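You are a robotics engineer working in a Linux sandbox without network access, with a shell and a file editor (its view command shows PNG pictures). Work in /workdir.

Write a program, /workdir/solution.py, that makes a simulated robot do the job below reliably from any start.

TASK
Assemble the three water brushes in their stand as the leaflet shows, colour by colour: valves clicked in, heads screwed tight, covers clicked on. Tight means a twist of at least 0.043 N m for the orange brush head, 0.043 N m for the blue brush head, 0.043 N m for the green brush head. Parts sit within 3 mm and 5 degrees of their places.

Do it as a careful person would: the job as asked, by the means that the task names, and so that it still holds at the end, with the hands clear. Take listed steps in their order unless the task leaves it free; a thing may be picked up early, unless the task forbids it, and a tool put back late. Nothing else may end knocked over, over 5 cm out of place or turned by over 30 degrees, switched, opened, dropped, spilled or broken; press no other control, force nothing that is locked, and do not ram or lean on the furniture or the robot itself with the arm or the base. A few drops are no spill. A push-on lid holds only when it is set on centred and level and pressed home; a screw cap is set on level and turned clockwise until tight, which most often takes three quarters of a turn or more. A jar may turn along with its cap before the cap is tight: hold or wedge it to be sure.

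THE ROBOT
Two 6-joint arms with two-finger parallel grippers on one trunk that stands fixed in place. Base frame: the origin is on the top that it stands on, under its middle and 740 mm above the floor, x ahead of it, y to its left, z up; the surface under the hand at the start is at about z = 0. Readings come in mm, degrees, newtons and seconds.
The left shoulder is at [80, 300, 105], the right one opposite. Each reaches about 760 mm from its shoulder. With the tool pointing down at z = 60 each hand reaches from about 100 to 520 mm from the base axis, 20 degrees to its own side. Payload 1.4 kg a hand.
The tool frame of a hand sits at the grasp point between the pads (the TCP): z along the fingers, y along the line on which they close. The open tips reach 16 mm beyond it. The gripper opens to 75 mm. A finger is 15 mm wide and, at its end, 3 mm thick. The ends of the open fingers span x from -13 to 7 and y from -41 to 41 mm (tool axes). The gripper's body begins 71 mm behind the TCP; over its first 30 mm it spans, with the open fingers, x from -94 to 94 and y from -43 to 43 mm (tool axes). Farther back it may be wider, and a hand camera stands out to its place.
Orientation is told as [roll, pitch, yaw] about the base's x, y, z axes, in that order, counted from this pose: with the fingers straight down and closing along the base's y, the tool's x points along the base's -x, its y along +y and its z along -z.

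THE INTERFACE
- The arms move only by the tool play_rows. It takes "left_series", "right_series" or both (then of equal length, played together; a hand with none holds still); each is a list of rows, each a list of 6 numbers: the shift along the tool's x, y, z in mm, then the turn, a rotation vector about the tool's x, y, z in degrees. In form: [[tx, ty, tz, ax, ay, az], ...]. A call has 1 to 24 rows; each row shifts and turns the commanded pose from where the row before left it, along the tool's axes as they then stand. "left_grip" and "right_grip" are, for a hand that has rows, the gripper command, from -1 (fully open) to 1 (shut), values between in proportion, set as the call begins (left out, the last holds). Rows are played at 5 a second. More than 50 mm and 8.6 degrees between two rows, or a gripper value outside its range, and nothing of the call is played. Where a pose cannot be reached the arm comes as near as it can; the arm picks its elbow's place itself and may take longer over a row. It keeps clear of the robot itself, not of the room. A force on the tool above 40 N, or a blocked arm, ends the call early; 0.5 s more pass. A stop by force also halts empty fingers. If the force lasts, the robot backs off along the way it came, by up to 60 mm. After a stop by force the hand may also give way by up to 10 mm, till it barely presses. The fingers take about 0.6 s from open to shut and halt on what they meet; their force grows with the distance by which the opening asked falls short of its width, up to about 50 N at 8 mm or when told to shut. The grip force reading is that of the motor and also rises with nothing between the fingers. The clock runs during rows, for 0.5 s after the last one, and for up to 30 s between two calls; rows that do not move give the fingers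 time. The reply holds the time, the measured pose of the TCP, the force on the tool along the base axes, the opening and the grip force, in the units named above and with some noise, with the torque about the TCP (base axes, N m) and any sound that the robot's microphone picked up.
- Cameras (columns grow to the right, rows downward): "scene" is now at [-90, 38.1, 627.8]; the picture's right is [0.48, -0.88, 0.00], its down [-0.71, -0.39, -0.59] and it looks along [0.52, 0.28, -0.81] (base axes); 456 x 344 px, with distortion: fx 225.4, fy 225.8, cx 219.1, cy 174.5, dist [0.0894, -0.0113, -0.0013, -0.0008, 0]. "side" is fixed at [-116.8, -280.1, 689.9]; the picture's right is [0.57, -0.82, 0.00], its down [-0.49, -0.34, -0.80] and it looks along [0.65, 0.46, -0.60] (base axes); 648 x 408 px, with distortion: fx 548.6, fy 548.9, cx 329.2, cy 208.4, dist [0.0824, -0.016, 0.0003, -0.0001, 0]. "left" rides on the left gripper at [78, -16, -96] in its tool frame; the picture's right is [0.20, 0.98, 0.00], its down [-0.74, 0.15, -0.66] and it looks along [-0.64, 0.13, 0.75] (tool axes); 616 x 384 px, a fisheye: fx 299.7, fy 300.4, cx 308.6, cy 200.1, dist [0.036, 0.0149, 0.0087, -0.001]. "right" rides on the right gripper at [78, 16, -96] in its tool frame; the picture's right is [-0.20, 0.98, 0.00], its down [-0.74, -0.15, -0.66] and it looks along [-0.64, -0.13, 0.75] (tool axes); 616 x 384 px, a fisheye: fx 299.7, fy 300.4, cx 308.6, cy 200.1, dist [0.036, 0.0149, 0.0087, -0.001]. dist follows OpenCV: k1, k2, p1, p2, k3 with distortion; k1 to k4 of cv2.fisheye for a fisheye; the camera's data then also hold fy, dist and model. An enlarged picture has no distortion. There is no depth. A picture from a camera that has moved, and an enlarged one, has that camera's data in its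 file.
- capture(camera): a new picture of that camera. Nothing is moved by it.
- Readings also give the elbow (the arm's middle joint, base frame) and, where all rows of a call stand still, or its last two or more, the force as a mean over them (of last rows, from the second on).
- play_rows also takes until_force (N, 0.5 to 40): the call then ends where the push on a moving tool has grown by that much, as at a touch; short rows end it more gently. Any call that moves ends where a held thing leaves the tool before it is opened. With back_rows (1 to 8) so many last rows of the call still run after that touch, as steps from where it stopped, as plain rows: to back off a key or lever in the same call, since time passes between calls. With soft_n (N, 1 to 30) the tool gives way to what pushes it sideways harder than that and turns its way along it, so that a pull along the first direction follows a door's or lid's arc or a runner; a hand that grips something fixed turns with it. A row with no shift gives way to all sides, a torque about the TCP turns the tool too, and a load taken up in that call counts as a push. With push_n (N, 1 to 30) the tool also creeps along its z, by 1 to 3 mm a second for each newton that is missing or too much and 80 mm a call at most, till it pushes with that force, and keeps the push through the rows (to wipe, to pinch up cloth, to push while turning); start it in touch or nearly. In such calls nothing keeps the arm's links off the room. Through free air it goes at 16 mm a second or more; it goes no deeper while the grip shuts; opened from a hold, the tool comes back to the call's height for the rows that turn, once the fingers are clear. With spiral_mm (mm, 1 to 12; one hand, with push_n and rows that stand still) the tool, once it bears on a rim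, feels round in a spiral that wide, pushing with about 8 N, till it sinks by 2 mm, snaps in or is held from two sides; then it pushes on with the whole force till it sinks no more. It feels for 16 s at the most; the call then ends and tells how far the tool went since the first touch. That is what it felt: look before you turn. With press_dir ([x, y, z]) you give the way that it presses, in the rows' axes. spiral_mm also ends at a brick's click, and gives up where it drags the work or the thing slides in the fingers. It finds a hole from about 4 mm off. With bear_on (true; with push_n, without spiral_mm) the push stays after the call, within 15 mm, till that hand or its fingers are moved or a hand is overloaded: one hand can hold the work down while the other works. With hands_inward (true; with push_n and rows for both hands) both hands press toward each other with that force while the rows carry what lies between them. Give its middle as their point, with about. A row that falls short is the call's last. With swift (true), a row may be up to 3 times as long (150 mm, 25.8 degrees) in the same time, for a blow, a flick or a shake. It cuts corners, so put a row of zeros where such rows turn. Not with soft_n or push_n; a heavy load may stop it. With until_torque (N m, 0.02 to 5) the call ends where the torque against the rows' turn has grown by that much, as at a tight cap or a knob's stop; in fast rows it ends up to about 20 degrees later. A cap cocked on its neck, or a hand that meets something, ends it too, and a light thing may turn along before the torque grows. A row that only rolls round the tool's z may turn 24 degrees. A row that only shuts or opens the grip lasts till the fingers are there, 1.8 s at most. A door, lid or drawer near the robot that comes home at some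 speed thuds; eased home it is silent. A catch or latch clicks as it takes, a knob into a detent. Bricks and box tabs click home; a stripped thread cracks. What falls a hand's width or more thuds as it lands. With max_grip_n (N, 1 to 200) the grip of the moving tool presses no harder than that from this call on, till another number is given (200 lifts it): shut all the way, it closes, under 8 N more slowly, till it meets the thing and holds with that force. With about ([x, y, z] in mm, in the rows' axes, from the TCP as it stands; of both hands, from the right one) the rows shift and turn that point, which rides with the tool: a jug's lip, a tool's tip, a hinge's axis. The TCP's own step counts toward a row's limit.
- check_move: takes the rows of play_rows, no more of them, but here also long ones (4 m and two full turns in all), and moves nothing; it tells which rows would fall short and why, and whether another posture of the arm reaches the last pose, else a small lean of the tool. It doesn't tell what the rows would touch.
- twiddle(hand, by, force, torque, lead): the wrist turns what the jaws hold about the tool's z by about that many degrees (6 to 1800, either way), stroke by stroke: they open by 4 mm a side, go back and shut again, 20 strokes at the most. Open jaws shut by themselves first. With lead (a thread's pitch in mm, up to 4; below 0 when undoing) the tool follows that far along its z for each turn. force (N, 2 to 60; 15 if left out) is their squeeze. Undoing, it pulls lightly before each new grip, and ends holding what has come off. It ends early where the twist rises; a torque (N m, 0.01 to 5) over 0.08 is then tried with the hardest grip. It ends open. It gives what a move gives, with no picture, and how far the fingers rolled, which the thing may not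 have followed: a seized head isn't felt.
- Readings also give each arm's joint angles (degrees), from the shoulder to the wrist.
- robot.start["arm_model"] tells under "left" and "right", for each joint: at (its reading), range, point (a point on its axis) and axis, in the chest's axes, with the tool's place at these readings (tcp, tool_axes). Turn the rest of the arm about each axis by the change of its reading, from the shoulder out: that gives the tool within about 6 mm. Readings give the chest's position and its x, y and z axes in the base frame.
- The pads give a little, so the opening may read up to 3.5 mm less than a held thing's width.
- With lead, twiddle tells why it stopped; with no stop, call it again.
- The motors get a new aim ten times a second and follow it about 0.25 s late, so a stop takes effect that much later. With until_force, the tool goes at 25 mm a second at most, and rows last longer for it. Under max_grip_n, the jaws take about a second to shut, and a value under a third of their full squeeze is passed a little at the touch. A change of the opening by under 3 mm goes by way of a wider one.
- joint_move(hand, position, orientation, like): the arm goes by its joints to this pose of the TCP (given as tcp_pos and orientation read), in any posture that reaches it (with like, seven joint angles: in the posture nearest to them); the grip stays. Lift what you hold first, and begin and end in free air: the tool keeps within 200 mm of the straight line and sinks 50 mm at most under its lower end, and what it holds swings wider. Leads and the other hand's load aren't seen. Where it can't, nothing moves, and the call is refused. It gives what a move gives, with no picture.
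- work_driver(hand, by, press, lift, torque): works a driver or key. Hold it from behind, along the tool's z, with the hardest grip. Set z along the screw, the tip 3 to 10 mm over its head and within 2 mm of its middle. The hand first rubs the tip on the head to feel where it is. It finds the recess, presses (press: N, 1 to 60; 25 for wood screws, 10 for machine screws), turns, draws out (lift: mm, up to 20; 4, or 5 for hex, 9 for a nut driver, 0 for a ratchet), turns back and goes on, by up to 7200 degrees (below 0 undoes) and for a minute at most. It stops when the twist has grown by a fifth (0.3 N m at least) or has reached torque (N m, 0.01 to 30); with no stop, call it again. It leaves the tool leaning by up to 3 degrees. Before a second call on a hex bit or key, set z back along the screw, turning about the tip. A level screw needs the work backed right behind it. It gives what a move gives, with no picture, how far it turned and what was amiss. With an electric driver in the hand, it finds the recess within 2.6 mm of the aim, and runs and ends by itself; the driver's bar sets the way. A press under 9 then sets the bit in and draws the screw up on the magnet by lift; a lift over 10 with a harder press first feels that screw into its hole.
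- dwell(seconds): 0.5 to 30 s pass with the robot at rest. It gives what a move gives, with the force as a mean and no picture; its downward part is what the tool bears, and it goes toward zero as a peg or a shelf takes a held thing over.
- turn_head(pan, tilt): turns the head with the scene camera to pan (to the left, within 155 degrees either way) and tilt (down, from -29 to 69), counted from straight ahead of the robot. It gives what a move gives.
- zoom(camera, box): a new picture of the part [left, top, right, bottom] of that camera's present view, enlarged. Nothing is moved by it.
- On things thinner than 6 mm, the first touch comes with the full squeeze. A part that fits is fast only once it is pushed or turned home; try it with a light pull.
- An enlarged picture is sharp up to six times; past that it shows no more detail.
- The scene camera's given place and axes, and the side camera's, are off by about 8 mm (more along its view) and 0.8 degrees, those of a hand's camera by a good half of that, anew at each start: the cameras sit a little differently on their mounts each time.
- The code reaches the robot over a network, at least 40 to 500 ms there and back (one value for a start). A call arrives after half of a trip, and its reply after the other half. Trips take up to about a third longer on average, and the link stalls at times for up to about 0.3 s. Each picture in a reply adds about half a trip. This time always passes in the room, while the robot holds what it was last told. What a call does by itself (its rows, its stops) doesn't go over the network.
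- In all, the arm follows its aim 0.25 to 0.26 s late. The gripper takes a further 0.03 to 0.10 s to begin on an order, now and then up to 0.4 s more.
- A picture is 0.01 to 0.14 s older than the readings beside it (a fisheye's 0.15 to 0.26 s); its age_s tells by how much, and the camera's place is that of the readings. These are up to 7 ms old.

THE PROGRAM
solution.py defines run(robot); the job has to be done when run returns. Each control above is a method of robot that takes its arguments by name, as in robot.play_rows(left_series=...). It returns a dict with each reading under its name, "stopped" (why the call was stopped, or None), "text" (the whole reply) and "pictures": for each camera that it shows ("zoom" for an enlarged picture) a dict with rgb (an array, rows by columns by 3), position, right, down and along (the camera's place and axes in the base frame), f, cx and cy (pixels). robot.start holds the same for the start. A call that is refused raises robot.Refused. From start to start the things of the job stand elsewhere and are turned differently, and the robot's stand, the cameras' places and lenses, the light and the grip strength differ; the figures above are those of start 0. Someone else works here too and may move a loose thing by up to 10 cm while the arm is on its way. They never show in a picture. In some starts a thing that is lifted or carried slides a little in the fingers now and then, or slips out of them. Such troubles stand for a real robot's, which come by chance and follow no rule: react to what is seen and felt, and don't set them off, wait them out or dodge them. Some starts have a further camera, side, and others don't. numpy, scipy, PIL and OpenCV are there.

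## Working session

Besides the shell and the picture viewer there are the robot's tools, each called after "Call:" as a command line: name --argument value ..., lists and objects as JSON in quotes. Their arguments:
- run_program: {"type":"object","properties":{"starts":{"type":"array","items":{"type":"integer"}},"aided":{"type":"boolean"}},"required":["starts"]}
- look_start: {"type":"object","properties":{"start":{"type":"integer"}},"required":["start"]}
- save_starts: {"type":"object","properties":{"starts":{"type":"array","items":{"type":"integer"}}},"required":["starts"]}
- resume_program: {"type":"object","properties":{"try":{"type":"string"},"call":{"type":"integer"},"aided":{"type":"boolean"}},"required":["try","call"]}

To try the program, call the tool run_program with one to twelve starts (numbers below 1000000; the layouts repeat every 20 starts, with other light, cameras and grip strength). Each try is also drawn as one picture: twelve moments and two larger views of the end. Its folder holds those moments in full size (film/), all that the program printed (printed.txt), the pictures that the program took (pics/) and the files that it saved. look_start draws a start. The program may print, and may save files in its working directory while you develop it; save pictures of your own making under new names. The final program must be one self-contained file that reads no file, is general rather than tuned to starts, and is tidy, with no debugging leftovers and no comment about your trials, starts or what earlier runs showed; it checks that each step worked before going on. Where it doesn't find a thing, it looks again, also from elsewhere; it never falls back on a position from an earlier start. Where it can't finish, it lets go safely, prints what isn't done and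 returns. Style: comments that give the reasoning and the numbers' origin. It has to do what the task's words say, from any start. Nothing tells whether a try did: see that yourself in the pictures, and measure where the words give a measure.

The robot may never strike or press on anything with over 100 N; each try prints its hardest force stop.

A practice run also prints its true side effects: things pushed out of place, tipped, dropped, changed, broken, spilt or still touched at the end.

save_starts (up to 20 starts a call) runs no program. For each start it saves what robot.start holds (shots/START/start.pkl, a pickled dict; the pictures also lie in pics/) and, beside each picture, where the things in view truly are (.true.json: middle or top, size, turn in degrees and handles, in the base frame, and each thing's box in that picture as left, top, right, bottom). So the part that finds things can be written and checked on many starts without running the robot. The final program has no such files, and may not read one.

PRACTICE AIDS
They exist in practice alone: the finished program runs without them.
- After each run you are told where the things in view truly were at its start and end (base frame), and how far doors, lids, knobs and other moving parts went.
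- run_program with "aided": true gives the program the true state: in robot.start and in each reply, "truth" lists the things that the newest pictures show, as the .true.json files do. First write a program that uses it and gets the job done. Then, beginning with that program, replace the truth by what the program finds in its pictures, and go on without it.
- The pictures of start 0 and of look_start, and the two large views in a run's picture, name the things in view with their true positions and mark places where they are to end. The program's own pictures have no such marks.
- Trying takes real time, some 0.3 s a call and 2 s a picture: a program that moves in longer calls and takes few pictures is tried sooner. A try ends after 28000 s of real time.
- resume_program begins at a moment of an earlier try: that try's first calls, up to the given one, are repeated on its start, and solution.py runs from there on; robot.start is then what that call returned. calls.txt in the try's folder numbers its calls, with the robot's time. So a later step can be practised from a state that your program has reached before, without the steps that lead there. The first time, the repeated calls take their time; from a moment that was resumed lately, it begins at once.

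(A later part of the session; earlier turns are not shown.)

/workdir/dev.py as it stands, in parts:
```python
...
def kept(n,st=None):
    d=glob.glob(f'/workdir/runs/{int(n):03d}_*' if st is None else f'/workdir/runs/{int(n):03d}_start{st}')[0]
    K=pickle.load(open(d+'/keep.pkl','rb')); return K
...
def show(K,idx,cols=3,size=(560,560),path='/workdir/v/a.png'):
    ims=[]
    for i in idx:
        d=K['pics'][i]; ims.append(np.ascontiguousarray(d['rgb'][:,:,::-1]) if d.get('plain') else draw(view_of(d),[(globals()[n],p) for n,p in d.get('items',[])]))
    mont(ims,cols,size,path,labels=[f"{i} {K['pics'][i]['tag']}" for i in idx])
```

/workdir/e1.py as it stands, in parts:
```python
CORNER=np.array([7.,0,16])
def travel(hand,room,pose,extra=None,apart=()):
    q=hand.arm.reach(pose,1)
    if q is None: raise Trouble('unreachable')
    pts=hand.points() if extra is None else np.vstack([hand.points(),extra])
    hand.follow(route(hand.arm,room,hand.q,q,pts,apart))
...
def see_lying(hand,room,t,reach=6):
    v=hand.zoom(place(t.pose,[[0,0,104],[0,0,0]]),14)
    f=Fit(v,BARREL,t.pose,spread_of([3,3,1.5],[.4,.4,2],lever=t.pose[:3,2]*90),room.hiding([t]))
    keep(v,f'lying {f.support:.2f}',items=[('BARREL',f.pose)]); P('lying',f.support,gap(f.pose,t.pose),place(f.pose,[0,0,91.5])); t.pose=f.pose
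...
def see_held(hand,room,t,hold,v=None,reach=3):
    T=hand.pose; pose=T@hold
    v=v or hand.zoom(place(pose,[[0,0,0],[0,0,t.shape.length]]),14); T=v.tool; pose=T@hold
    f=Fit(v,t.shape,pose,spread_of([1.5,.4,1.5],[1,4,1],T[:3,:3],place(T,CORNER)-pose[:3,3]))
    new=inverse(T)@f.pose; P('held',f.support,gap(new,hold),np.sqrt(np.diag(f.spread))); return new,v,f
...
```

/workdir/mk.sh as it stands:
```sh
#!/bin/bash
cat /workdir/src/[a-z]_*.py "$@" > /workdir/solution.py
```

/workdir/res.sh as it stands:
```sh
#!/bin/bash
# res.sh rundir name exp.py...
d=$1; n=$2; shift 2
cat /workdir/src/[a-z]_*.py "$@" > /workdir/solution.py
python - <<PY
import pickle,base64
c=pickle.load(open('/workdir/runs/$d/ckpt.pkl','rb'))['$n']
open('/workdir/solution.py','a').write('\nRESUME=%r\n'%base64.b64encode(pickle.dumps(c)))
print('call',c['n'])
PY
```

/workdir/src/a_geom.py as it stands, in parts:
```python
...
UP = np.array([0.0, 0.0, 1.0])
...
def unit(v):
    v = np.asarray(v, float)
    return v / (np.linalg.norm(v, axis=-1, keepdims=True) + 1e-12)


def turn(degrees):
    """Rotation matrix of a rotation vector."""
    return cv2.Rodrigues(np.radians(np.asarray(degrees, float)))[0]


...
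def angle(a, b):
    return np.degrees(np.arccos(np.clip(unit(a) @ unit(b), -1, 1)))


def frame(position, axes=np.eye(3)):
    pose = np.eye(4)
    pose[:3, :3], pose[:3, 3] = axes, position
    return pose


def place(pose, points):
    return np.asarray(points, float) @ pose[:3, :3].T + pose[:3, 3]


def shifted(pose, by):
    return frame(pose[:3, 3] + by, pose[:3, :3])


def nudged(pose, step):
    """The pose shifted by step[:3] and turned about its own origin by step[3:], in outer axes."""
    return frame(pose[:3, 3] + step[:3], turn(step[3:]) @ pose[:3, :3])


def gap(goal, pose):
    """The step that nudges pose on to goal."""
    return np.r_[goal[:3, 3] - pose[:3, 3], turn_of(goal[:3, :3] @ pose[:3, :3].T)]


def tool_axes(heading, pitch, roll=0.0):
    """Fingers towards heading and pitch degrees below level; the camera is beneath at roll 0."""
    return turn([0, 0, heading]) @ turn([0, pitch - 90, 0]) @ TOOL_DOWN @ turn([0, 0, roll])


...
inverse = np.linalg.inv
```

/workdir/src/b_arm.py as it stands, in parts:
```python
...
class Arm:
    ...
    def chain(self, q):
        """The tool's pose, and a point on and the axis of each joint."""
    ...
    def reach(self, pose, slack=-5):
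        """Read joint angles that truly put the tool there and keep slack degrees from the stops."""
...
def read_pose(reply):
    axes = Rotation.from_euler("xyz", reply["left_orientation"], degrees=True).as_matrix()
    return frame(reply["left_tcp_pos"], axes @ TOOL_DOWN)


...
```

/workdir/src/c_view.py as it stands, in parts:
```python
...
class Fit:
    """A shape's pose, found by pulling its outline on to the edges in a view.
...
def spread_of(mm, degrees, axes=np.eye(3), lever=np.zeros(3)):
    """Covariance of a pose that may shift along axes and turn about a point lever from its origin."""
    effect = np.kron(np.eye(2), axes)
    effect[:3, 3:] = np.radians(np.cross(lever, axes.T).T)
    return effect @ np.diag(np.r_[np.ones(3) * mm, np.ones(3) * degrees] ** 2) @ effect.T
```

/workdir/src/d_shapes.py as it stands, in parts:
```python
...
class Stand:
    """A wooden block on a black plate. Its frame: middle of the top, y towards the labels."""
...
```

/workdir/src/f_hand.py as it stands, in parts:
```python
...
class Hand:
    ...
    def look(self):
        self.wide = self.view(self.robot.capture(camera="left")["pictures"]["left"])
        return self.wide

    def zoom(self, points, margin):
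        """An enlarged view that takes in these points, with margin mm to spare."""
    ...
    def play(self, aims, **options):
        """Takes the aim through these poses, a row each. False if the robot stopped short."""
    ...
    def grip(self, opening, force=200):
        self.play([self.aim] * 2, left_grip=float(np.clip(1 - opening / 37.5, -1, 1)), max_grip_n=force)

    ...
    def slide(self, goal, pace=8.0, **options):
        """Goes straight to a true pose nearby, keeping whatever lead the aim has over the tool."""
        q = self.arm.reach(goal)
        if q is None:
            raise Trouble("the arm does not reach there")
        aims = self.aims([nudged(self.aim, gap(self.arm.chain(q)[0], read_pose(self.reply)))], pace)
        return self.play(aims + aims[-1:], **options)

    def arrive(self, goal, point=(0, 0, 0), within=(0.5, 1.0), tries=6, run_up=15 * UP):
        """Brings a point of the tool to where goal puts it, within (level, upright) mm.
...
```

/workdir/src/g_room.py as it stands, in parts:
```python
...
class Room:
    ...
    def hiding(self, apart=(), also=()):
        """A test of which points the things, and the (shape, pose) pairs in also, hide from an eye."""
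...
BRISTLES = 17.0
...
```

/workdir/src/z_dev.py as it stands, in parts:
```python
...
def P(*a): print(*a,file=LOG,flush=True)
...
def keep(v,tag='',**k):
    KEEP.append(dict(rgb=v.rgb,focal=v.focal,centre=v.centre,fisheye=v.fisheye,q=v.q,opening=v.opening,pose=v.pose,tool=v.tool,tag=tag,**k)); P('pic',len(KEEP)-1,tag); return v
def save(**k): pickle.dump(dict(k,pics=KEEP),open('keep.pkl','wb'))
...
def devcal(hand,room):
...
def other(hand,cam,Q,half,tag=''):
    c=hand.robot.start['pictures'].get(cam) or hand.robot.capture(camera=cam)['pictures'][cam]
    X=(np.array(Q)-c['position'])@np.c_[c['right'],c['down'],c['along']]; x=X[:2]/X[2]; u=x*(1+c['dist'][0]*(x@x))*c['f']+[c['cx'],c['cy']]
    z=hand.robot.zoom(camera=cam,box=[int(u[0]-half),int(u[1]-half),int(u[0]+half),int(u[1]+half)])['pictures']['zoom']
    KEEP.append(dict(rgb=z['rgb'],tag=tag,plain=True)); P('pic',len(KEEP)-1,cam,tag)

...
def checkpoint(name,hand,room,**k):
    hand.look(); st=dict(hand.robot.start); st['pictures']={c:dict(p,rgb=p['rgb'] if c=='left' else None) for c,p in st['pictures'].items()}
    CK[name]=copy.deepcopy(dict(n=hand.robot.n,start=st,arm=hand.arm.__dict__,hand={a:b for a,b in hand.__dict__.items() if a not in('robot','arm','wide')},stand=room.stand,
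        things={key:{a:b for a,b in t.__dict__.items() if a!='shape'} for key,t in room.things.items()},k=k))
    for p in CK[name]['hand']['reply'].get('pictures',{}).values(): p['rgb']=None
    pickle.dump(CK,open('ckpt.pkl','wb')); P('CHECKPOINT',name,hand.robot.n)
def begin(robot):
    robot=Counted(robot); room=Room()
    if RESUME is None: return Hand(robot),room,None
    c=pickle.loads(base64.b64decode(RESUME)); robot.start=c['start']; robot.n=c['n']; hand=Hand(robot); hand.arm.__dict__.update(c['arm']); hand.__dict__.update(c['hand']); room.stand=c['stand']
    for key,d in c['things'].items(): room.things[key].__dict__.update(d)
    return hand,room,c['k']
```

```bash
cd /workdir && cut -c1-200 runs/020_start0/log.txt | tail -72; python -c "
from dev import *
K=kept(20); n=len(K['pics']); show(K,range(3,n),5,(380,380))"
```

```text
pic 0 lying 0.94
lying 0.9427865839563816 [ 0.82 -0.08  2.15 -0.    0.02  0.19] [678.91 129.89  20.55]
   . 83.3  [666.04 131.77  36.82] lead [ 0.3 -1.9  5.4] F [1.9, -1.1, 0.9] [0.03, 0.05, -0.04] g 28.1 0.0 
   . 87.4  [666.22 129.37  42.59] lead [ 0.5 -1.3  4.4] F [2.6, -0.7, 0.5] [0.0, 0.06, -0.04] g 28.1 0.1 
pic 1 lying 0.90
lying 0.8987790692296077 [-0.69 -0.51  0.19  0.   -0.08 -0.01] [678.22 129.4   20.61]
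   . 91.6  [665.74 128.93  29.36] lead [ 0.4 -1.   5.4] F [2.8, -0.9, -0.4] [0.01, 0.03, -0.02] g 28.1 0.1 
arrived True
pic 2 lying 0.92
lying 0.92375316515494 [-0.16  0.41 -0.21  0.   -0.07  0.02] [678.05 129.78  20.29]
   . 93.5  [665.71 129.74  29.03] lead [ 0.4 -1.8  5.7] F [1.6, -0.2, -0.2] [0.02, 0.02, -0.01] g 13.7 50.1 
pic 3 shut
   . 95.8  [663.71 129.98  48.14] lead [-0.6 -2.1  4.5] F [0.4, 0.0, -0.5] [-0.02, -0.01, 0.01] g 13.7 49.9 
   . 96.8  [663.71 129.98  48.14] lead [-0.6 -2.1  4.5] F [0.1, 0.6, -0.1] [0.0, 0.0, 0.0] g 13.7 50.5 
   . 98.3  [647.48 129.44  61.09] lead [ 0.6 -1.5  6.6] F [2.6, -0.2, -0.6] [-0.04, 0.02, 0.0] g 13.7 49.8 
held 0.4980394776883477 [16.66  0.14 15.75  0.09 13.06 -0.14] [0.31 0.84 0.51 0.6  0.29 0.49]
pic 4 held
   . 104.4  [521.45 177.05 186.27] lead [-2.  -0.   4.5] F [2.6, -0.3, -0.2] [-0.02, -0.05, -0.05] g 13.7 49.7 
   . 107.1  [481.2  190.59 178.62] lead [-1.  -1.  -1.4] F [0.9, 0.2, 0.9] [0.02, 0.02, -0.04] g 13.7 50.0 
pic 5 wide
held 0.9396553887293996 [13.32  0.27  6.82 -0.22  8.23 -0.01] [0.05 0.05 0.25 0.04 0.11 0.74]
pic 6 over 0.94 0.83
miss [  3.13 -13.89  26.97] 8.130949134613633
   . 111.7  [482.2  188.89 168.63] lead [-0.8 -0.7 -0.6] F [-0.2, 0.1, 0.4] [-0.03, 0.02, -0.06] g 13.7 49.9 
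   . 115.4  [480.82 189.5  161.02] lead [-0.6 -1.   1.9] F [1.5, -0.1, 0.9] [0.0, 0.03, -0.02] g 13.7 49.8 
   . 119.3  [481.84 189.39 162.39] lead [-1.5 -1.   1.6] F [1.0, -0.1, 0.2] [-0.01, -0.01, 0.01] g 13.7 50.0 
held 0.9754358357087501 [ 0.07  0.04 -0.11 -0.03  0.01 -0.01] [0.06 0.05 0.28 0.03 0.04 0.97]
pic 7 over 0.98 0.83
miss [2.05 0.82 9.21] 0.4134200413872383
   . 123.6  [480.67 188.1  156.08] lead [-1.  -1.3  1.8] F [0.4, 0.5, -0.5] [-0.02, 0.02, 0.03] g 13.7 49.4 
   . 127.5  [480.78 187.41 157.17] lead [-0.9 -0.9  1.1] F [0.1, 0.1, 0.5] [-0.01, 0.01, 0.0] g 13.7 49.9 
held 0.9654089955615706 [-0.07 -0.12  0.13  0.02 -0.02  0.04] [0.06 0.05 0.29 0.04 0.04 0.97]
pic 8 over 0.97 0.89
miss [ 1.39 -0.68  4.33] 0.5066776205723517
   . 132.1  [480.68 187.22 156.36] lead [-1.1 -1.   1.6] F [1.3, -0.3, 0.3] [0.02, 0.05, -0.02] g 13.7 49.9 
held 0.9654169019641203 [-0. -0.  0.  0. -0.  0.] [0.06 0.05 0.29 0.04 0.04 0.97]
pic 9 over 0.97 0.87
miss [ 1.12 -0.89  3.42] 0.5034960699717657
   . 136.6  [480.58 187.61 156.76] lead [-1.  -1.   1.5] F [0.9, 0.4, 0.2] [-0.04, 0.02, 0.01] g 13.7 50.4 
held 0.9553335265918402 [ 0.07  0.09 -0.2  -0.01 -0.01 -0.03] [0.06 0.05 0.29 0.04 0.04 0.97]
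pic 10 over 0.96 0.87
miss [ 0.86 -0.99  3.83] 0.4925344532519646
   . 141.1  [480.79 187.22 158.14] lead [-0.9 -0.1  0.1] F [0.9, -0.7, -0.1] [0.0, 0.03, -0.02] g 13.7 49.8 
   . 144.9  [480.58 188.19 156.87] lead [-0.7 -0.4  0. ] F [-0.2, -0.5, 0.6] [-0.02, 0.0, 0.0] g 13.7 50.3 
held 0.9804057186599286 [-0.04 -0.03  0.12  0.    0.01  0.01] [0.06 0.05 0.28 0.04 0.04 0.97]
pic 11 over 0.98 0.86
miss [ 0.66 -1.86  4.18] 0.6211082987062556
   . 149.4  [481.29 188.69 157.16] lead [-1.   0.2 -0.5] F [1.0, -0.5, 0.7] [0.0, -0.01, -0.02] g 13.7 50.0 
   . 153.3  [481.5  188.99 158.16] lead [-1.4  0.3 -2. ] F [0.5, -1.0, 0.9] [-0.02, 0.01, 0.0] g 13.7 50.0 
   . 157.2  [481.27 189.49 154.89] lead [-1.4 -0.1  0.4] F [2.1, 0.9, 0.6] [0.01, 0.05, 0.02] g 13.7 50.2 
CHECKPOINT over 62
pic 12 side over
   . 159.1  [480.74 189.49 152.19] lead [-0.9 -0.1  0.1] F [1.0, -1.0, 1.5] [0.01, 0.05, 0.02] g 13.7 50.4 
bottom [-0.59  0.21 -0.44]
   . 160.4  [480.74 189.39 151.99] lead [-0.9 -0.  -2.7] F [1.2, 0.6, 2.1] [0.03, 0.08, 0.02] g 13.7 49.9 
bottom [-0.6   0.11 -0.64]
   . 161.7  [480.03 189.28 151.67] lead [-0.1  0.1 -5.4] F [0.7, 0.9, 2.7] [0.06, 0.06, 0.02] g 13.7 49.9 
bottom [-0.9  -0.29 -0.93]
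pic 13 side down
pic 14 down
   . 164.0  [480.16 189.77 143.37] lead [-0.3 -0.4 -3.1] F [0.4, -0.4, 1.5] [-0.01, 0.02, -0.01] g 13.7 50.5 
bottom [-0.84 -0.05 -9.21]
   . 165.8  [479.91 189.68 137.27] lead [-0.1 -0.3 -3. ] F [1.4, -0.5, 1.6] [-0.02, 0.06, 0.02] g 13.7 50.0 
bottom [ -1.1    0.01 -15.33]
   . 167.5  [479.87 189.78 132.19] lead [-0.  -0.4 -4. ] F [0.4, 0.4, 0.3] [-0.04, 0.06, -0.01] g 13.7 50.3 
bottom [ -1.28   0.05 -20.42]
   . 169.2  [480.11 190.57 125.6 ] lead [-0.3 -1.2 -3.4] F [1.7, -0.3, 2.1] [0.0, 0.1, 0.03] g 13.7 50.0 
bottom [ -0.99   0.81 -27.01]
   . 170.9  [479.99 190.36 121.88] lead [-0.2 -1.  -5.7] F [1.7, 0.4, 3.4] [0.08, 0.12, 0.02] g 13.7 49.7 
bottom [ -0.89   0.45 -30.71]
pic 15 side down
pic 16 down
```

View /workdir/v/a.png

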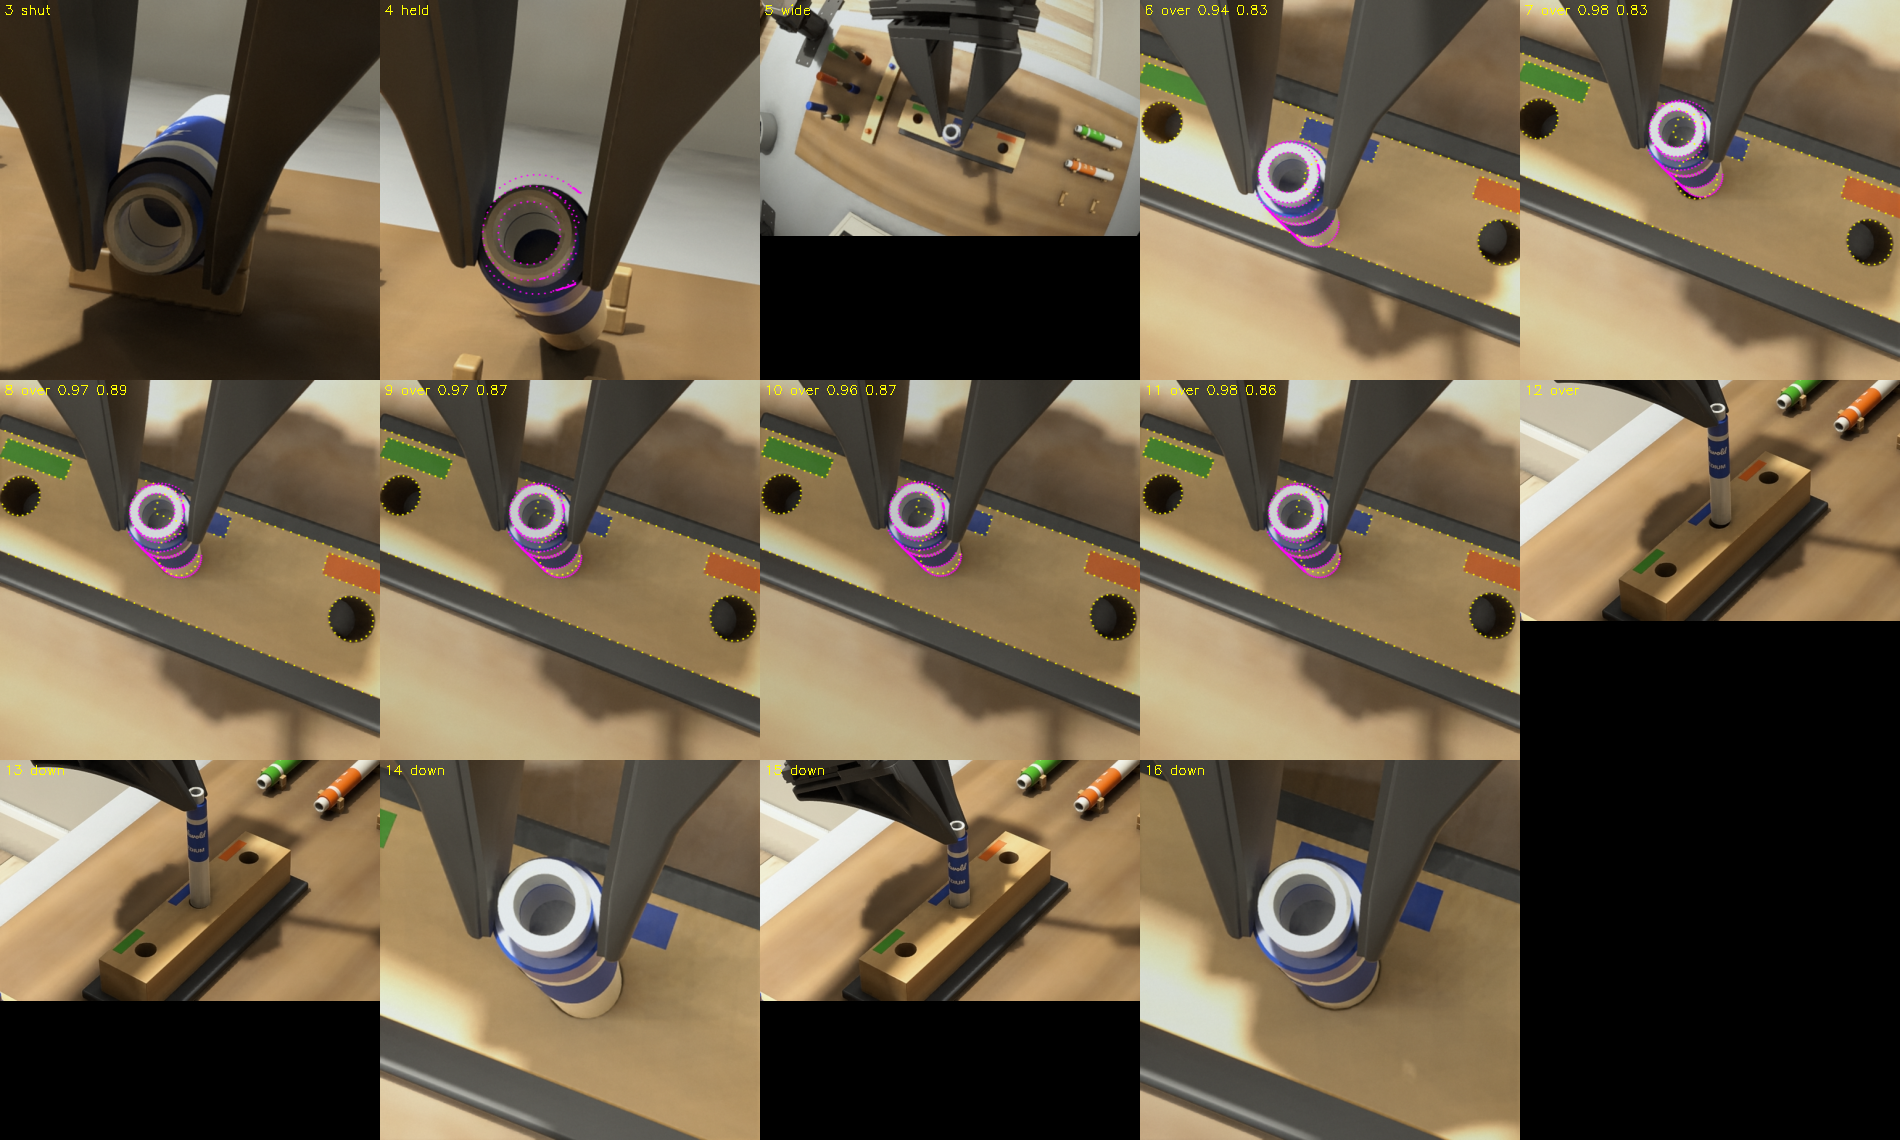

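```bash
cd /workdir && cat >> e1.py <<'EOF'
GRASP=dict(valve=(17.0,2.5),head=(6,5),cover=(14,5))
def upright_grasp(t,heading,pitch,pose=None):
    pose=t.pose if pose is None else pose
    h,inset=GRASP[t.kind]; R=tool_axes(heading,pitch); f=turn([0,0,heading])[:,0]
    return frame(place(pose,[0,0,h])-inset*f-R@CORNER,R)
def see_standing(hand,room,t,mm=(3,3,1),extra=[]):
    v=hand.zoom(place(t.pose,[[0,0,0],[0,0,t.shape.length]]),12); h0=room.hiding([t],extra)
    hid=(lambda p,e:h0(p,e)|(p[:,2]<t.pose[2,3]+12)) if t.kind=='valve' and t.pose[2,3]<60 else h0
    f=Fit(v,t.shape,t.pose,spread_of(mm,.5),hid)
    keep(v,f'{t.kind} {f.support:.2f}',items=[(t.kind.upper(),f.pose)]); P('standing',f.support,gap(f.pose,t.pose),np.sqrt(np.diag(f.spread))); t.pose=f.pose
def pick_upright(hand,room,t,heading,pitch,force=200):
    hand.grip(2*t.shape.radius+14); up=t.shape.length-GRASP[t.kind][0]+(BRISTLES if t.kind=='head' else 0)
    travel(hand,room,shifted(upright_grasp(t,heading,pitch),[0,0,up+10])); see_standing(hand,room,t)
    hand.arrive(shifted(upright_grasp(t,heading,pitch),[0,0,10]),CORNER,(1.5,2.5)); see_standing(hand,room,t,(2,2,1))
    P('arrived',hand.arrive(upright_grasp(t,heading,pitch),CORNER,(.8,.8))); see_standing(hand,room,t,(1,1,.7))
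    hand.grip(0,force); hold=inverse(hand.pose)@t.pose; t.pose=None
    hand.slide(shifted(hand.pose,[0,0,25]),4)
    hold,v,f=see_held(hand,room,t,hold); keep(v,f'held {f.support:.2f}',items=[(t.kind.upper(),f.pose)]); P('hold',hold[:3,3],hold[:3,2]); return hold
def onto(target,hold,R):
    a=R@hold[:3,2]; w=np.cross(a,UP); R=turn(unit(w)*angle(a,UP))@R
    return frame(target-R@hold[:3,3],R)
def see_both(hand,room,t,hold,b,mm=(1.5,1.5,.7)):
    top=place(b.pose,[0,0,b.shape.length]); T=hand.pose
    v=hand.zoom(np.array([top-25*UP,top,place(T@hold,[0,0,min(t.shape.length,25)])]),8)
    hold,v,f=see_held(hand,room,t,hold,v)
    g=Fit(v,b.shape,b.pose,spread_of(mm,.4,lever=b.pose[:3,2]*b.shape.length),room.hiding([b],[(t.shape,f.pose)])); b.pose=g.pose
    keep(v,f'both {f.support:.2f} {g.support:.2f}',items=[(t.kind.upper(),f.pose),(b.kind.upper(),g.pose)])
    miss=f.pose[:3,3]-place(g.pose,[0,0,b.shape.length]); P('miss',miss,angle(f.pose[:3,2],g.pose[:3,2]),'top',place(g.pose,[0,0,b.shape.length])); return hold,miss
def align(hand,room,t,hold,b,heading,pitch,hs=(10,4,4,4)):
    R=tool_axes(heading,pitch); top=lambda:place(b.pose,[0,0,b.shape.length+(BRISTLES if b.kind=='head' else 0)])
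    extra=np.c_[place(hold,[[0,0,z] for z in np.linspace(6,t.shape.length-4,5)]),np.full(5,t.shape.radius)]
    travel(hand,room,onto(top()+(hs[0]+12)*UP,hold,R),extra); keep(hand.look(),'wide')
    for h in hs:
        hold,miss=see_both(hand,room,t,hold,b)
        if np.hypot(*miss[:2])<.6 and h==hs[-1] and miss[2]<h+2+(BRISTLES if b.kind=='head' else 0): break
        hand.arrive(onto(top()+h*UP,hold,R),hold[:3,3],(.5,1.5),2)
    return hold
def down(hand): return (read_pose(hand.reply)[:3,:3].T@hand.arm.chain(hand.q)[0][:3,:3]@hand.pose[:3,:3].T@-UP).tolist()
EOF
cat > x3.py <<'EOF'
def run(robot):
    hand,room,K=begin(robot); arm=hand.arm
    try:
        hold=K['hold']; b=room.things['blue','barrel']
        for i in range(5):
            hand.slide(shifted(hand.pose,[0,0,-11]),2); P('bottom',place(inverse(room.stand),place(hand.pose,hold[:3,3])))
        hand.play([nudged(read_pose(hand.reply),hand.lead)]*3); hand.grip(32); hand.slide(shifted(hand.pose,[0,0,30]))
        b.pose=frame(place(room.stand,Stand.HOLES[1]-[0,0,31.5])); see_standing(hand,room,b,(1,1,1))
        checkpoint('barrel',hand,room)
        t=room.things['blue','valve']; hold=pick_upright(hand,room,t,-10,60); 
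        hold=align(hand,room,t,hold,b,-30,60); checkpoint('valve_over',hand,room,hold=hold)
        for i in range(8):
            hand.slide(shifted(hand.pose,[0,0,-4 if i<3 else -10]),2); P('bottom',place(hand.pose,hold[:3,3])-place(b.pose,[0,0,104]))
            if i in(2,4,7): see_both(hand,room,t,hold,b)
    finally: save()
EOF
./res.sh 020_start0 over e1.py x3.py
```

```text
call 62
```

Call:
resume_program --try "020_start0" --call 62

```text
start 0: the program ran to its end; ended at 254 s after 48 calls; force stops 0; side effects: brushes valve blue is still touched; picture: runs/021_start0/film.png
truly, at the start (base frame, mm): orange brush barrel middle [721.0, 189.0, 22.0], turned 90.0 degrees; blue brush barrel middle [721.0, 129.0, 22.0], turned 90.0 degrees; green brush barrel middle [721.0, 249.0, 22.0], turned 90.0 degrees; orange brush valve middle [335.0, 130.0, 22.0], turned 180.0 degrees; orange brush head middle [270.0, 250.0, 39.0], turned 180.0 degrees; orange bristle cover middle [205.0, 190.0, 33.0], turned 180.0 degrees; blue brush valve middle [335.0, 250.0, 22.0], turned 180.0 degrees; blue brush head middle [270.0, 190.0, 40.0], turned 180.0 degrees; blue bristle cover middle [205.0, 130.0, 33.0], turned 180.0 degrees; green brush valve middle [335.0, 190.0, 22.0], turned 180.0 degrees; green brush head middle [270.0, 130.0, 42.0], turned 180.0 degrees; green bristle cover middle [205.0, 250.0, 33.0], turned 180.0 degrees; water brush stand middle [485.0, 180.0, 29.0], turned 180.0 degrees; brush project board middle [485.0, 160.0, 12.0], turned 180.0 degrees; water brush leaflet middle [538.0, -149.0, 133.0], turned 178.0 degrees
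truly, at the end (base frame, mm): orange brush barrel middle [721.0, 189.0, 22.0], turned 90.0 degrees; blue brush barrel middle [497.0, 266.0, 20.0], turned -172.0 degrees; green brush barrel middle [721.0, 249.0, 22.0], turned 90.0 degrees; orange brush valve middle [335.0, 130.0, 22.0], turned -180.0 degrees; orange brush head middle [270.0, 250.0, 39.0], turned -180.0 degrees; orange bristle cover middle [205.0, 190.0, 33.0], turned 180.0 degrees; blue brush valve middle [476.0, 170.0, 75.0], turned 153.0 degrees; blue brush head middle [270.0, 190.0, 40.0], turned -180.0 degrees; blue bristle cover middle [205.0, 130.0, 33.0], turned 180.0 degrees; green brush valve middle [335.0, 190.0, 22.0], turned 180.0 degrees; green brush head middle [270.0, 130.0, 42.0], turned 180.0 degrees; green bristle cover middle [205.0, 250.0, 33.0], turned -180.0 degrees; water brush stand middle [485.0, 180.0, 29.0], turned 180.0 degrees; brush project board middle [485.0, 160.0, 12.0], turned 180.0 degrees; water brush leaflet middle [538.0, -149.0, 133.0], turned 178.0 degrees
```

```bash
cd /workdir && cut -c1-200 runs/021_start0/log.txt | head -44; python -c "
from dev import *
K=kept(21); n=len(K['pics']); show(K,range(0,min(n,8)),4,(420,420))"
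```

```text
   . 0.0  [393.33 296.14 108.44] lead  F [-0.4, 0.1, 0.7] [0.0, 0.02, -0.03] g 74.9 0.0 
   . 159.6  [481.48 189.49 145.66] lead [-1.6 -0.1 -1.4] F [0.1, 1.3, 0.6] [-0.02, 0.05, 0.03] g 13.7 50.3 
bottom [ 0.46  0.44 -6.98]
   . 161.7  [481.08 189.99 134.  ] lead [-1.2 -0.6 -0.7] F [0.3, 0.4, -0.7] [-0.03, 0.04, 0.0] g 13.7 50.2 
bottom [ -0.41   0.96 -18.66]
   . 163.8  [481.4  189.49 124.36] lead [-1.6 -0.1 -2.1] F [0.4, 0.4, 0.7] [-0.02, 0.01, 0.02] g 13.7 50.1 
bottom [  0.5    0.35 -28.28]
   . 165.9  [483.31 191.57 115.09] lead [-3.5 -2.2 -4. ] F [1.1, 0.9, 0.8] [-0.02, 0.0, -0.01] g 13.7 50.1 
bottom [  3.67   3.23 -37.58]
   . 168.1  [484.36 192.67 108.81] lead [-4.5 -3.3 -8.8] F [0.2, 0.1, 1.1] [0.08, 0.02, 0.01] g 13.7 50.4 
bottom [  6.03   4.75 -43.84]
   . 169.4  [485.18 193.26 111.49] lead [-2.1 -0.6 -3. ] F [-1.7, 0.3, 0.0] [0.01, -0.01, 0.04] g 13.7 50.4 
   . 170.7  [485.48 193.36 111.57] lead [-2.4 -0.7 -3.1] F [-0.9, 0.6, 0.1] [-0.02, 0.03, -0.02] g 31.5 0.1 
   . 172.4  [485.8  193.36 138.77] lead [-2.8 -0.7 -0.3] F [-0.6, 0.2, -0.9] [-0.04, 0.01, 0.02] g 31.5 0.0 
pic 0 barrel 0.20
standing 0.19665813391918338 [ 0.06 -1.13 -1.35  0.95  0.49  0.  ] [0.07 0.07 0.61 0.06 0.06 0.5 ]
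CHECKPOINT barrel 72
   . 174.7  [485.6  193.26 138.89] lead [-2.6 -0.6 -0.4] F [0.8, -0.5, -0.9] [-0.04, -0.02, -0.03] g 24.7 0.0 
   . 180.3  [401.12 207.18 150.94] lead [-1.6  1.  -2.1] F [3.4, -0.3, 2.1] [-0.02, 0.04, 0.01] g 24.7 0.0 
   . 184.4  [330.51 252.97  62.03] lead [-3.4 -1.1 -4.4] F [-0.2, 0.1, 1.0] [-0.04, -0.03, 0.0] g 24.7 0.1 
pic 1 valve 0.93
standing 0.9305555555555556 [-0.45  1.31 -0.15 -0.07 -0.2  -0.  ] [0.2  0.06 0.15 0.16 0.25 0.5 ]
   . 188.7  [327.79 253.19  55.39] lead [-2.5  0.1 -5.2] F [-0.2, 0.2, 1.2] [0.01, 0.0, 0.0] g 24.7 0.1 
   . 192.4  [326.47 253.68  51.13] lead [-2.2 -0.3 -5.3] F [0.1, -0.4, 0.5] [0.01, 0.02, 0.01] g 24.7 0.1 
pic 2 valve 0.88
standing 0.8802816901408451 [-0.02 -0.1   0.19  0.32 -0.06  0.  ] [0.22 0.06 0.13 0.16 0.24 0.5 ]
   . 196.4  [326.14 253.    40.52] lead [-1.8 -0.1 -4.9] F [0.6, -0.4, 0.7] [-0.01, 0.02, 0.0] g 24.7 0.1 
arrived True
pic 3 valve 0.89
standing 0.8859649122807017 [-0.14 -0.55  0.09 -0.07  0.06 -0.  ] [0.23 0.06 0.12 0.18 0.25 0.5 ]
   . 198.2  [325.54 252.6   39.26] lead [-1.2  0.3 -3.6] F [0.1, 1.1, 1.5] [0.03, 0.04, 0.0] g 6.5 49.6 
   . 200.4  [325.02 253.07  61.88] lead [-0.7 -0.2 -1.2] F [-0.3, 0.1, -1.6] [0.02, -0.03, 0.02] g 6.5 50.2 
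held 0.6781609195402298 [-1.11 -0.02 -0.06  0.18  0.23 -0.12] [0.29 0.04 0.18 0.21 0.35 0.99]
pic 4 held 0.68
hold [10.49  0.17 31.06] [-0.5  -0.   -0.87]
   . 206.4  [489.02 180.19 236.98] lead [-1.5 -1.2 -3.9] F [1.5, 0.7, 1.1] [0.01, 0.02, 0.02] g 6.5 50.5 
   . 207.9  [479.08 181.57 175.64] lead [-1.4 -0.1 -4.7] F [2.0, -0.4, 1.6] [-0.03, 0.01, 0.03] g 6.5 49.7 
pic 5 wide
held 0.6539011307896012 [-0.01 -0.23  0.15  0.54  0.05 -0.27] [0.46 0.18 0.27 0.37 0.67 0.98]
pic 6 both 0.65 0.05
miss [ 3.16  2.32 25.84] 1.1697000562950781 top [481.44 176.41 116.54]
   . 212.2  [475.44 179.86 153.95] lead [-1.7 -0.5 -0. ] F [1.7, 0.2, 0.7] [-0.01, 0.03, -0.02] g 6.5 49.5 
   . 216.3  [474.6  178.48 159.8 ] lead [-0.6  0.5 -1.5] F [0.8, -0.9, -0.2] [0.0, 0.03, -0.03] g 6.5 49.8 
held 0.6097102677134209 [-0.03  0.48 -0.06 -0.89 -0.23  0.39] [0.38 0.18 0.23 0.32 0.55 0.98]
```

View /workdir/v/a.png

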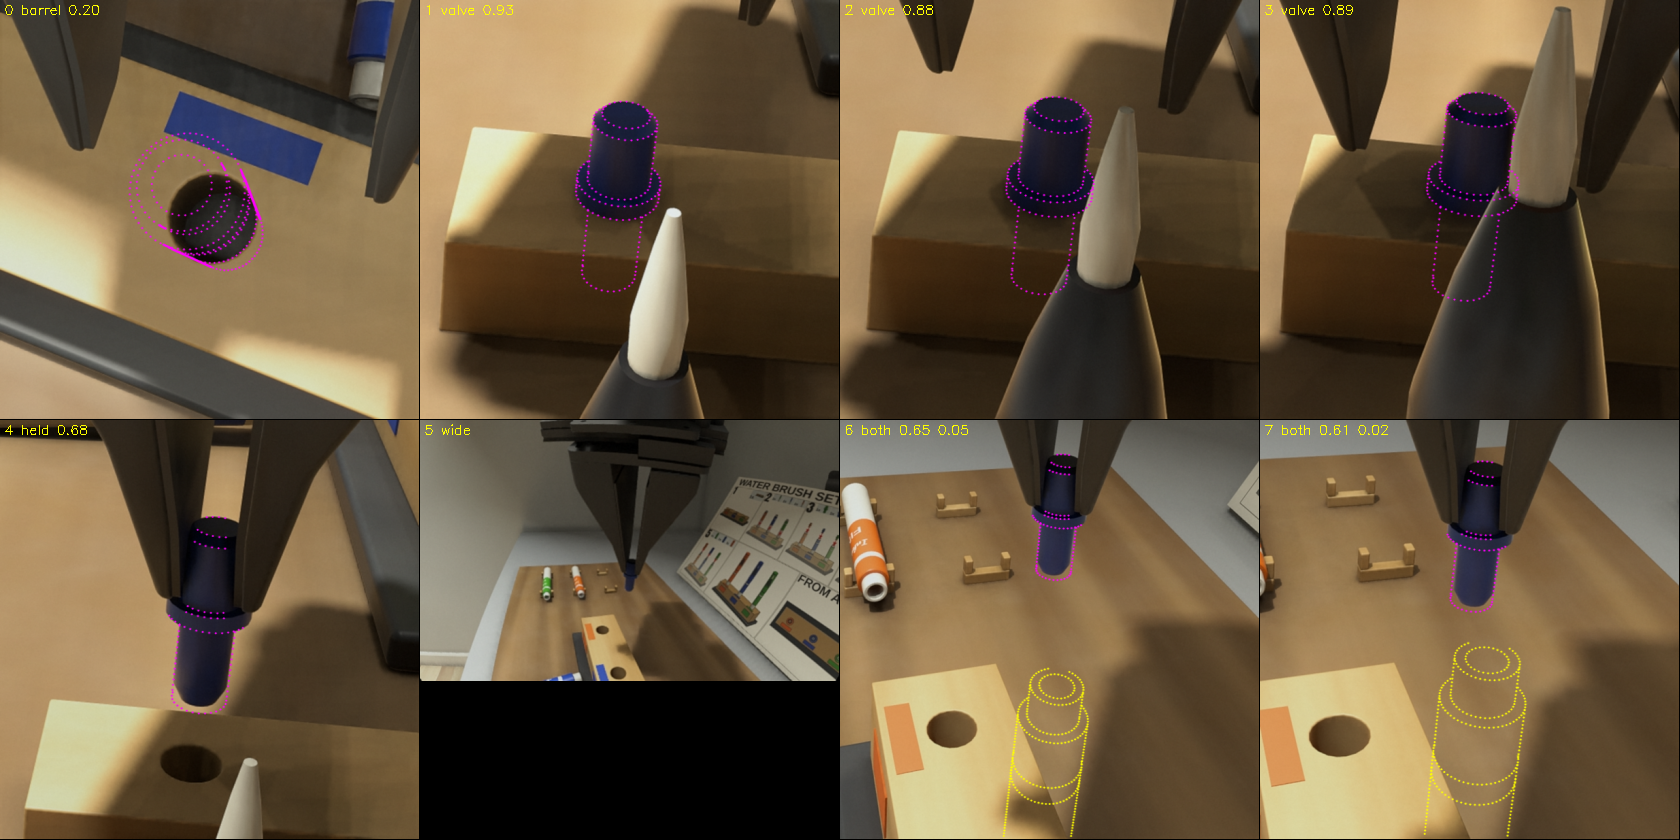

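```bash
cd /workdir && ls runs/021_start0/film; cat runs/021_start0/calls.txt | sed -n 60,75p; cat > x4.py <<'EOF'
def run(robot):
    hand,room,K=begin(robot); arm=hand.arm
    try:
        hold=K['hold']; t=b=room.things['blue','barrel']
        for i in range(5):
            hand.slide(shifted(hand.pose,[0,0,-11]),2); P('bottom',place(inverse(room.stand),place(hand.pose,hold[:3,3])))
            other(hand,'side',[485,180,70],50,'down'); hold,v,f=see_held(hand,room,t,hold); keep(v,'held',items=[('BARREL',f.pose)])
    finally: save()
EOF
./res.sh 020_start0 over e1.py x4.py
```

```text
00_69s.png
01_83s.png
02_97s.png
03_104s.png
04_119s.png
05_137s.png
06_153s.png
07_171s.png
08_192s.png
09_206s.png
10_233s.png
11_254s.png
60 153.3 s play_rows
61 157.2 s play_rows
62 157.4 s capture
63 159.6 s play_rows
64 161.7 s play_rows
65 163.8 s play_rows
66 165.9 s play_rows
67 168.1 s play_rows
68 169.4 s play_rows
69 170.7 s play_rows
70 172.4 s play_rows
71 172.6 s zoom
72 173.2 s capture
73 174.7 s play_rows
74 180.3 s play_rows
75 184.4 s play_rows
call 62
```

Call:
resume_program --try "020_start0" --call 62

```text
start 0: the program ran to its end; ended at 172 s after 15 calls; force stops 0; side effects: brushes barrel blue is still touched; picture: runs/022_start0/film.png
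truly, at the start (base frame, mm): orange brush barrel middle [721.0, 189.0, 22.0], turned 90.0 degrees; blue brush barrel middle [721.0, 129.0, 22.0], turned 90.0 degrees; green brush barrel middle [721.0, 249.0, 22.0], turned 90.0 degrees; orange brush valve middle [335.0, 130.0, 22.0], turned 180.0 degrees; orange brush head middle [270.0, 250.0, 39.0], turned 180.0 degrees; orange bristle cover middle [205.0, 190.0, 33.0], turned 180.0 degrees; blue brush valve middle [335.0, 250.0, 22.0], turned 180.0 degrees; blue brush head middle [270.0, 190.0, 40.0], turned 180.0 degrees; blue bristle cover middle [205.0, 130.0, 33.0], turned 180.0 degrees; green brush valve middle [335.0, 190.0, 22.0], turned 180.0 degrees; green brush head middle [270.0, 130.0, 42.0], turned 180.0 degrees; green bristle cover middle [205.0, 250.0, 33.0], turned 180.0 degrees; water brush stand middle [485.0, 180.0, 29.0], turned 180.0 degrees; brush project board middle [485.0, 160.0, 12.0], turned 180.0 degrees; water brush leaflet middle [538.0, -149.0, 133.0], turned 178.0 degrees
truly, at the end (base frame, mm): orange brush barrel middle [721.0, 189.0, 22.0], turned 90.0 degrees; blue brush barrel middle [488.0, 205.0, 61.0], turned -85.0 degrees; green brush barrel middle [721.0, 249.0, 22.0], turned 90.0 degrees; orange brush valve middle [335.0, 130.0, 22.0], turned 180.0 degrees; orange brush head middle [270.0, 250.0, 39.0], turned -180.0 degrees; orange bristle cover middle [205.0, 190.0, 33.0], turned 180.0 degrees; blue brush valve middle [335.0, 250.0, 22.0], turned 180.0 degrees; blue brush head middle [270.0, 190.0, 40.0], turned -180.0 degrees; blue bristle cover middle [205.0, 130.0, 33.0], turned 180.0 degrees; green brush valve middle [335.0, 190.0, 22.0], turned 180.0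 degrees; green brush head middle [270.0, 130.0, 42.0], turned 180.0 degrees; green bristle cover middle [205.0, 250.0, 33.0], turned 180.0 degrees; water brush stand middle [485.0, 180.0, 29.0], turned 180.0 degrees; brush project board middle [485.0, 160.0, 12.0], turned 180.0 degrees; water brush leaflet middle [538.0, -149.0, 133.0], turned 178.0 degrees
```

```bash
cd /workdir && cut -c1-200 runs/022_start0/log.txt | head -44; python -c "
from dev import *
K=kept(22); n=len(K['pics']); show(K,[0,2,4,6,8,1,3,5,7,9],5,(390,390))"
```

```text
   . 0.0  [393.33 296.14 108.44] lead  F [-0.4, 0.1, 0.7] [0.0, 0.02, -0.03] g 74.9 0.0 
   . 159.6  [481.68 189.59 145.46] lead [-1.8 -0.2 -1.2] F [0.2, -0.3, 0.2] [-0.03, 0.02, 0.02] g 13.7 49.6 
bottom [ 0.66  0.54 -7.18]
pic 0 side down
held 0.4092527321569207 [-0.    2.17 -0.08 -0.94  0.52 -0.66] [0.06 0.05 0.29 0.04 0.04 0.97]
pic 1 held
   . 162.6  [481.79 189.69 134.87] lead [-1.9 -0.3 -1.6] F [0.7, 0.6, 0.0] [-0.03, 0.04, -0.04] g 13.7 49.7 
bottom [ -1.48   0.22 -17.72]
pic 2 side down
held 0.4450088584771668 [-0.96  0.74  0.1  -0.33 -0.4  -0.22] [0.06 0.05 0.28 0.04 0.03 0.97]
pic 3 held
   . 165.5  [481.5  189.59 124.47] lead [-1.7 -0.2 -2.2] F [-0.4, -0.3, 0.5] [0.0, 0.07, 0.0] g 13.7 50.3 
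bottom [ -2.62   0.94 -28.66]
pic 4 side down
held 0.47751758767548885 [-1.34 -0.02 -0.02  0.04 -0.63 -0.  ] [0.05 0.04 0.28 0.04 0.03 0.97]
pic 5 held
   . 168.4  [483.02 191.28 115.99] lead [-3.2 -1.9 -4.9] F [1.5, 0.6, 0.9] [0.03, 0.01, 0.03] g 13.7 50.3 
bottom [  0.14   4.65 -37.78]
pic 6 side down
held 0.5708033012088972 [-12.06   9.66  -4.18  -4.65  -5.85  -3.12] [0.25 0.06 0.27 0.13 0.17 0.98]
pic 7 held
   . 171.3  [484.47 192.75 109.21] lead [-4.6 -3.4 -9.2] F [2.3, 1.2, 3.2] [0.11, 0.09, -0.01] g 13.7 50.2 
bottom [ -8.77  16.51 -46.55]
pic 8 side down
held 0.636421193331097 [ 0.17  0.46  0.07 -0.23  0.02 -0.14] [0.19 0.07 0.27 0.12 0.14 0.93]
pic 9 held
```

View /workdir/v/a.png

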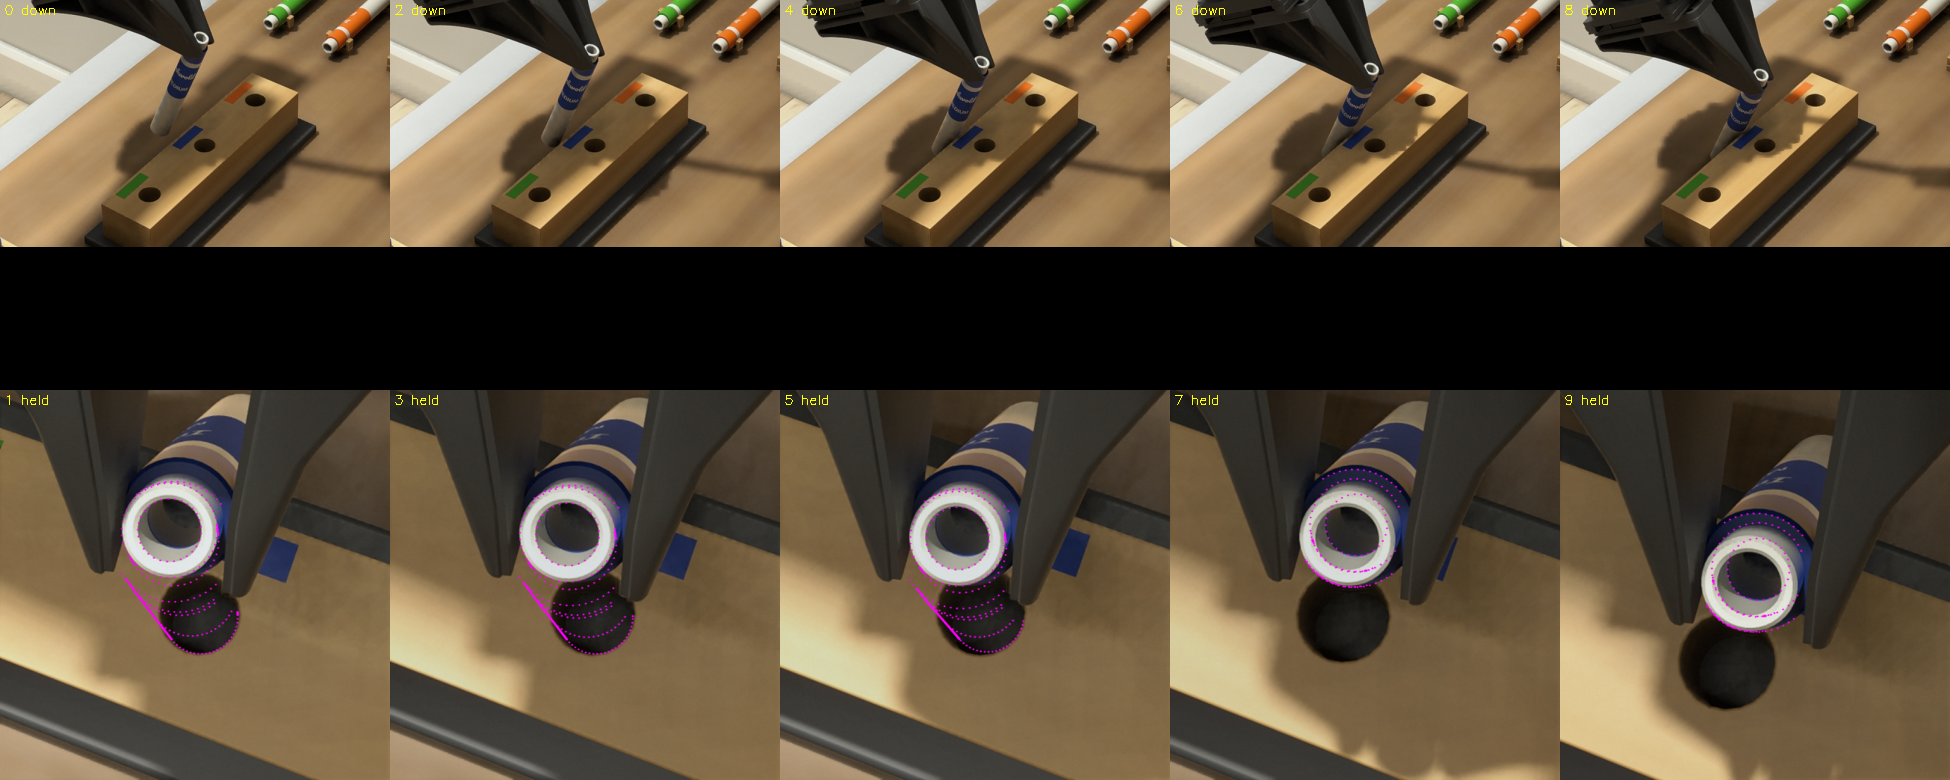

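```bash
cd /workdir && cat > x5.py <<'EOF'
def held_wide(hand,room,t,hold):
    T=hand.pose; v=hand.zoom(place(T,[CORNER]),28); T=v.tool; c=place(hold,[0,0,93]); best=None
    for a in (-24,-12,0,12,24):
        h=frame(c)@frame([0,0,0],turn([0,a,0]))@frame(-c)@hold; pose=T@h
        f=Fit(v,t.shape,pose,spread_of([1.5,.4,1.5],[1,4,1],T[:3,:3],place(T,c)-pose[:3,3]))
        if best is None or f.support>best.support: best=f
    new=inverse(T)@best.pose; a=np.degrees(np.arctan2(new[0,2],-new[2,2])); P('HELD',round(best.support,2),'angle',round(a,1),'h93',place(new,[0,0,93]),hand.opening); keep(v,f'{a:.1f} {best.support:.2f}',items=[('BARREL',best.pose)]); return new
def run(robot):
    hand,room,K=begin(robot); arm=hand.arm
    try:
        if K is None: devcal(hand,room); checkpoint('cal',hand,room)
        for colour,pull in (('blue',0),('green',16)):
            t=room.things[colour,'barrel']; hand.grip(30)
            G=lambda h,d,p: frame(place(t.pose,[0,0,h])-d*UP-tool_axes(0,p)@CORNER,tool_axes(0,p))
            p=next(p for p in range(50,30,-1) if all((q:=arm.reach(x,3)) is not None and q[2]>27 for x in (G(98,7,p),G(98,-20,p))))
            P('pitch',p)
            travel(hand,room,G(98.5,-20,p)); see_lying(hand,room,t); hand.arrive(G(98.5,-5,p),CORNER,(2,3)); see_lying(hand,room,t)
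            hand.arrive(G(98.5,7,p),CORNER,(.8,1)); see_lying(hand,room,t)
            if pull:
                hand.play([hand.aim]*6,left_grip=1,max_grip_n=10)
                if hand.opening>17: P('posts'); continue
                hand.slide(shifted(hand.pose,[-pull,0,2]),3); hand.grip(30); t.pose=shifted(t.pose,[-pull,0,0]); see_lying(hand,room,t)
                hand.arrive(G(86,8,p),CORNER,(.8,1)); see_lying(hand,room,t)
            hand.grip(0); hold=inverse(hand.pose)@t.pose
            if hand.opening>17: P('posts'); hand.grip(30); continue
            hold=held_wide(hand,room,t,hold); low=hand.pose
            for i in range(3):
                hand.slide(shifted(hand.pose,[-4,0,10]),4); hold=held_wide(hand,room,t,hold)
            hand.robot.dwell(seconds=5); hold=held_wide(hand,room,t,hold)
            hand.slide(shifted(low,[0,0,2]),4); hand.grip(30); hand.slide(shifted(hand.pose,[-20,0,30]))
    finally: save()
EOF
./mk.sh e1.py x5.py
```

```text
(no output)
```

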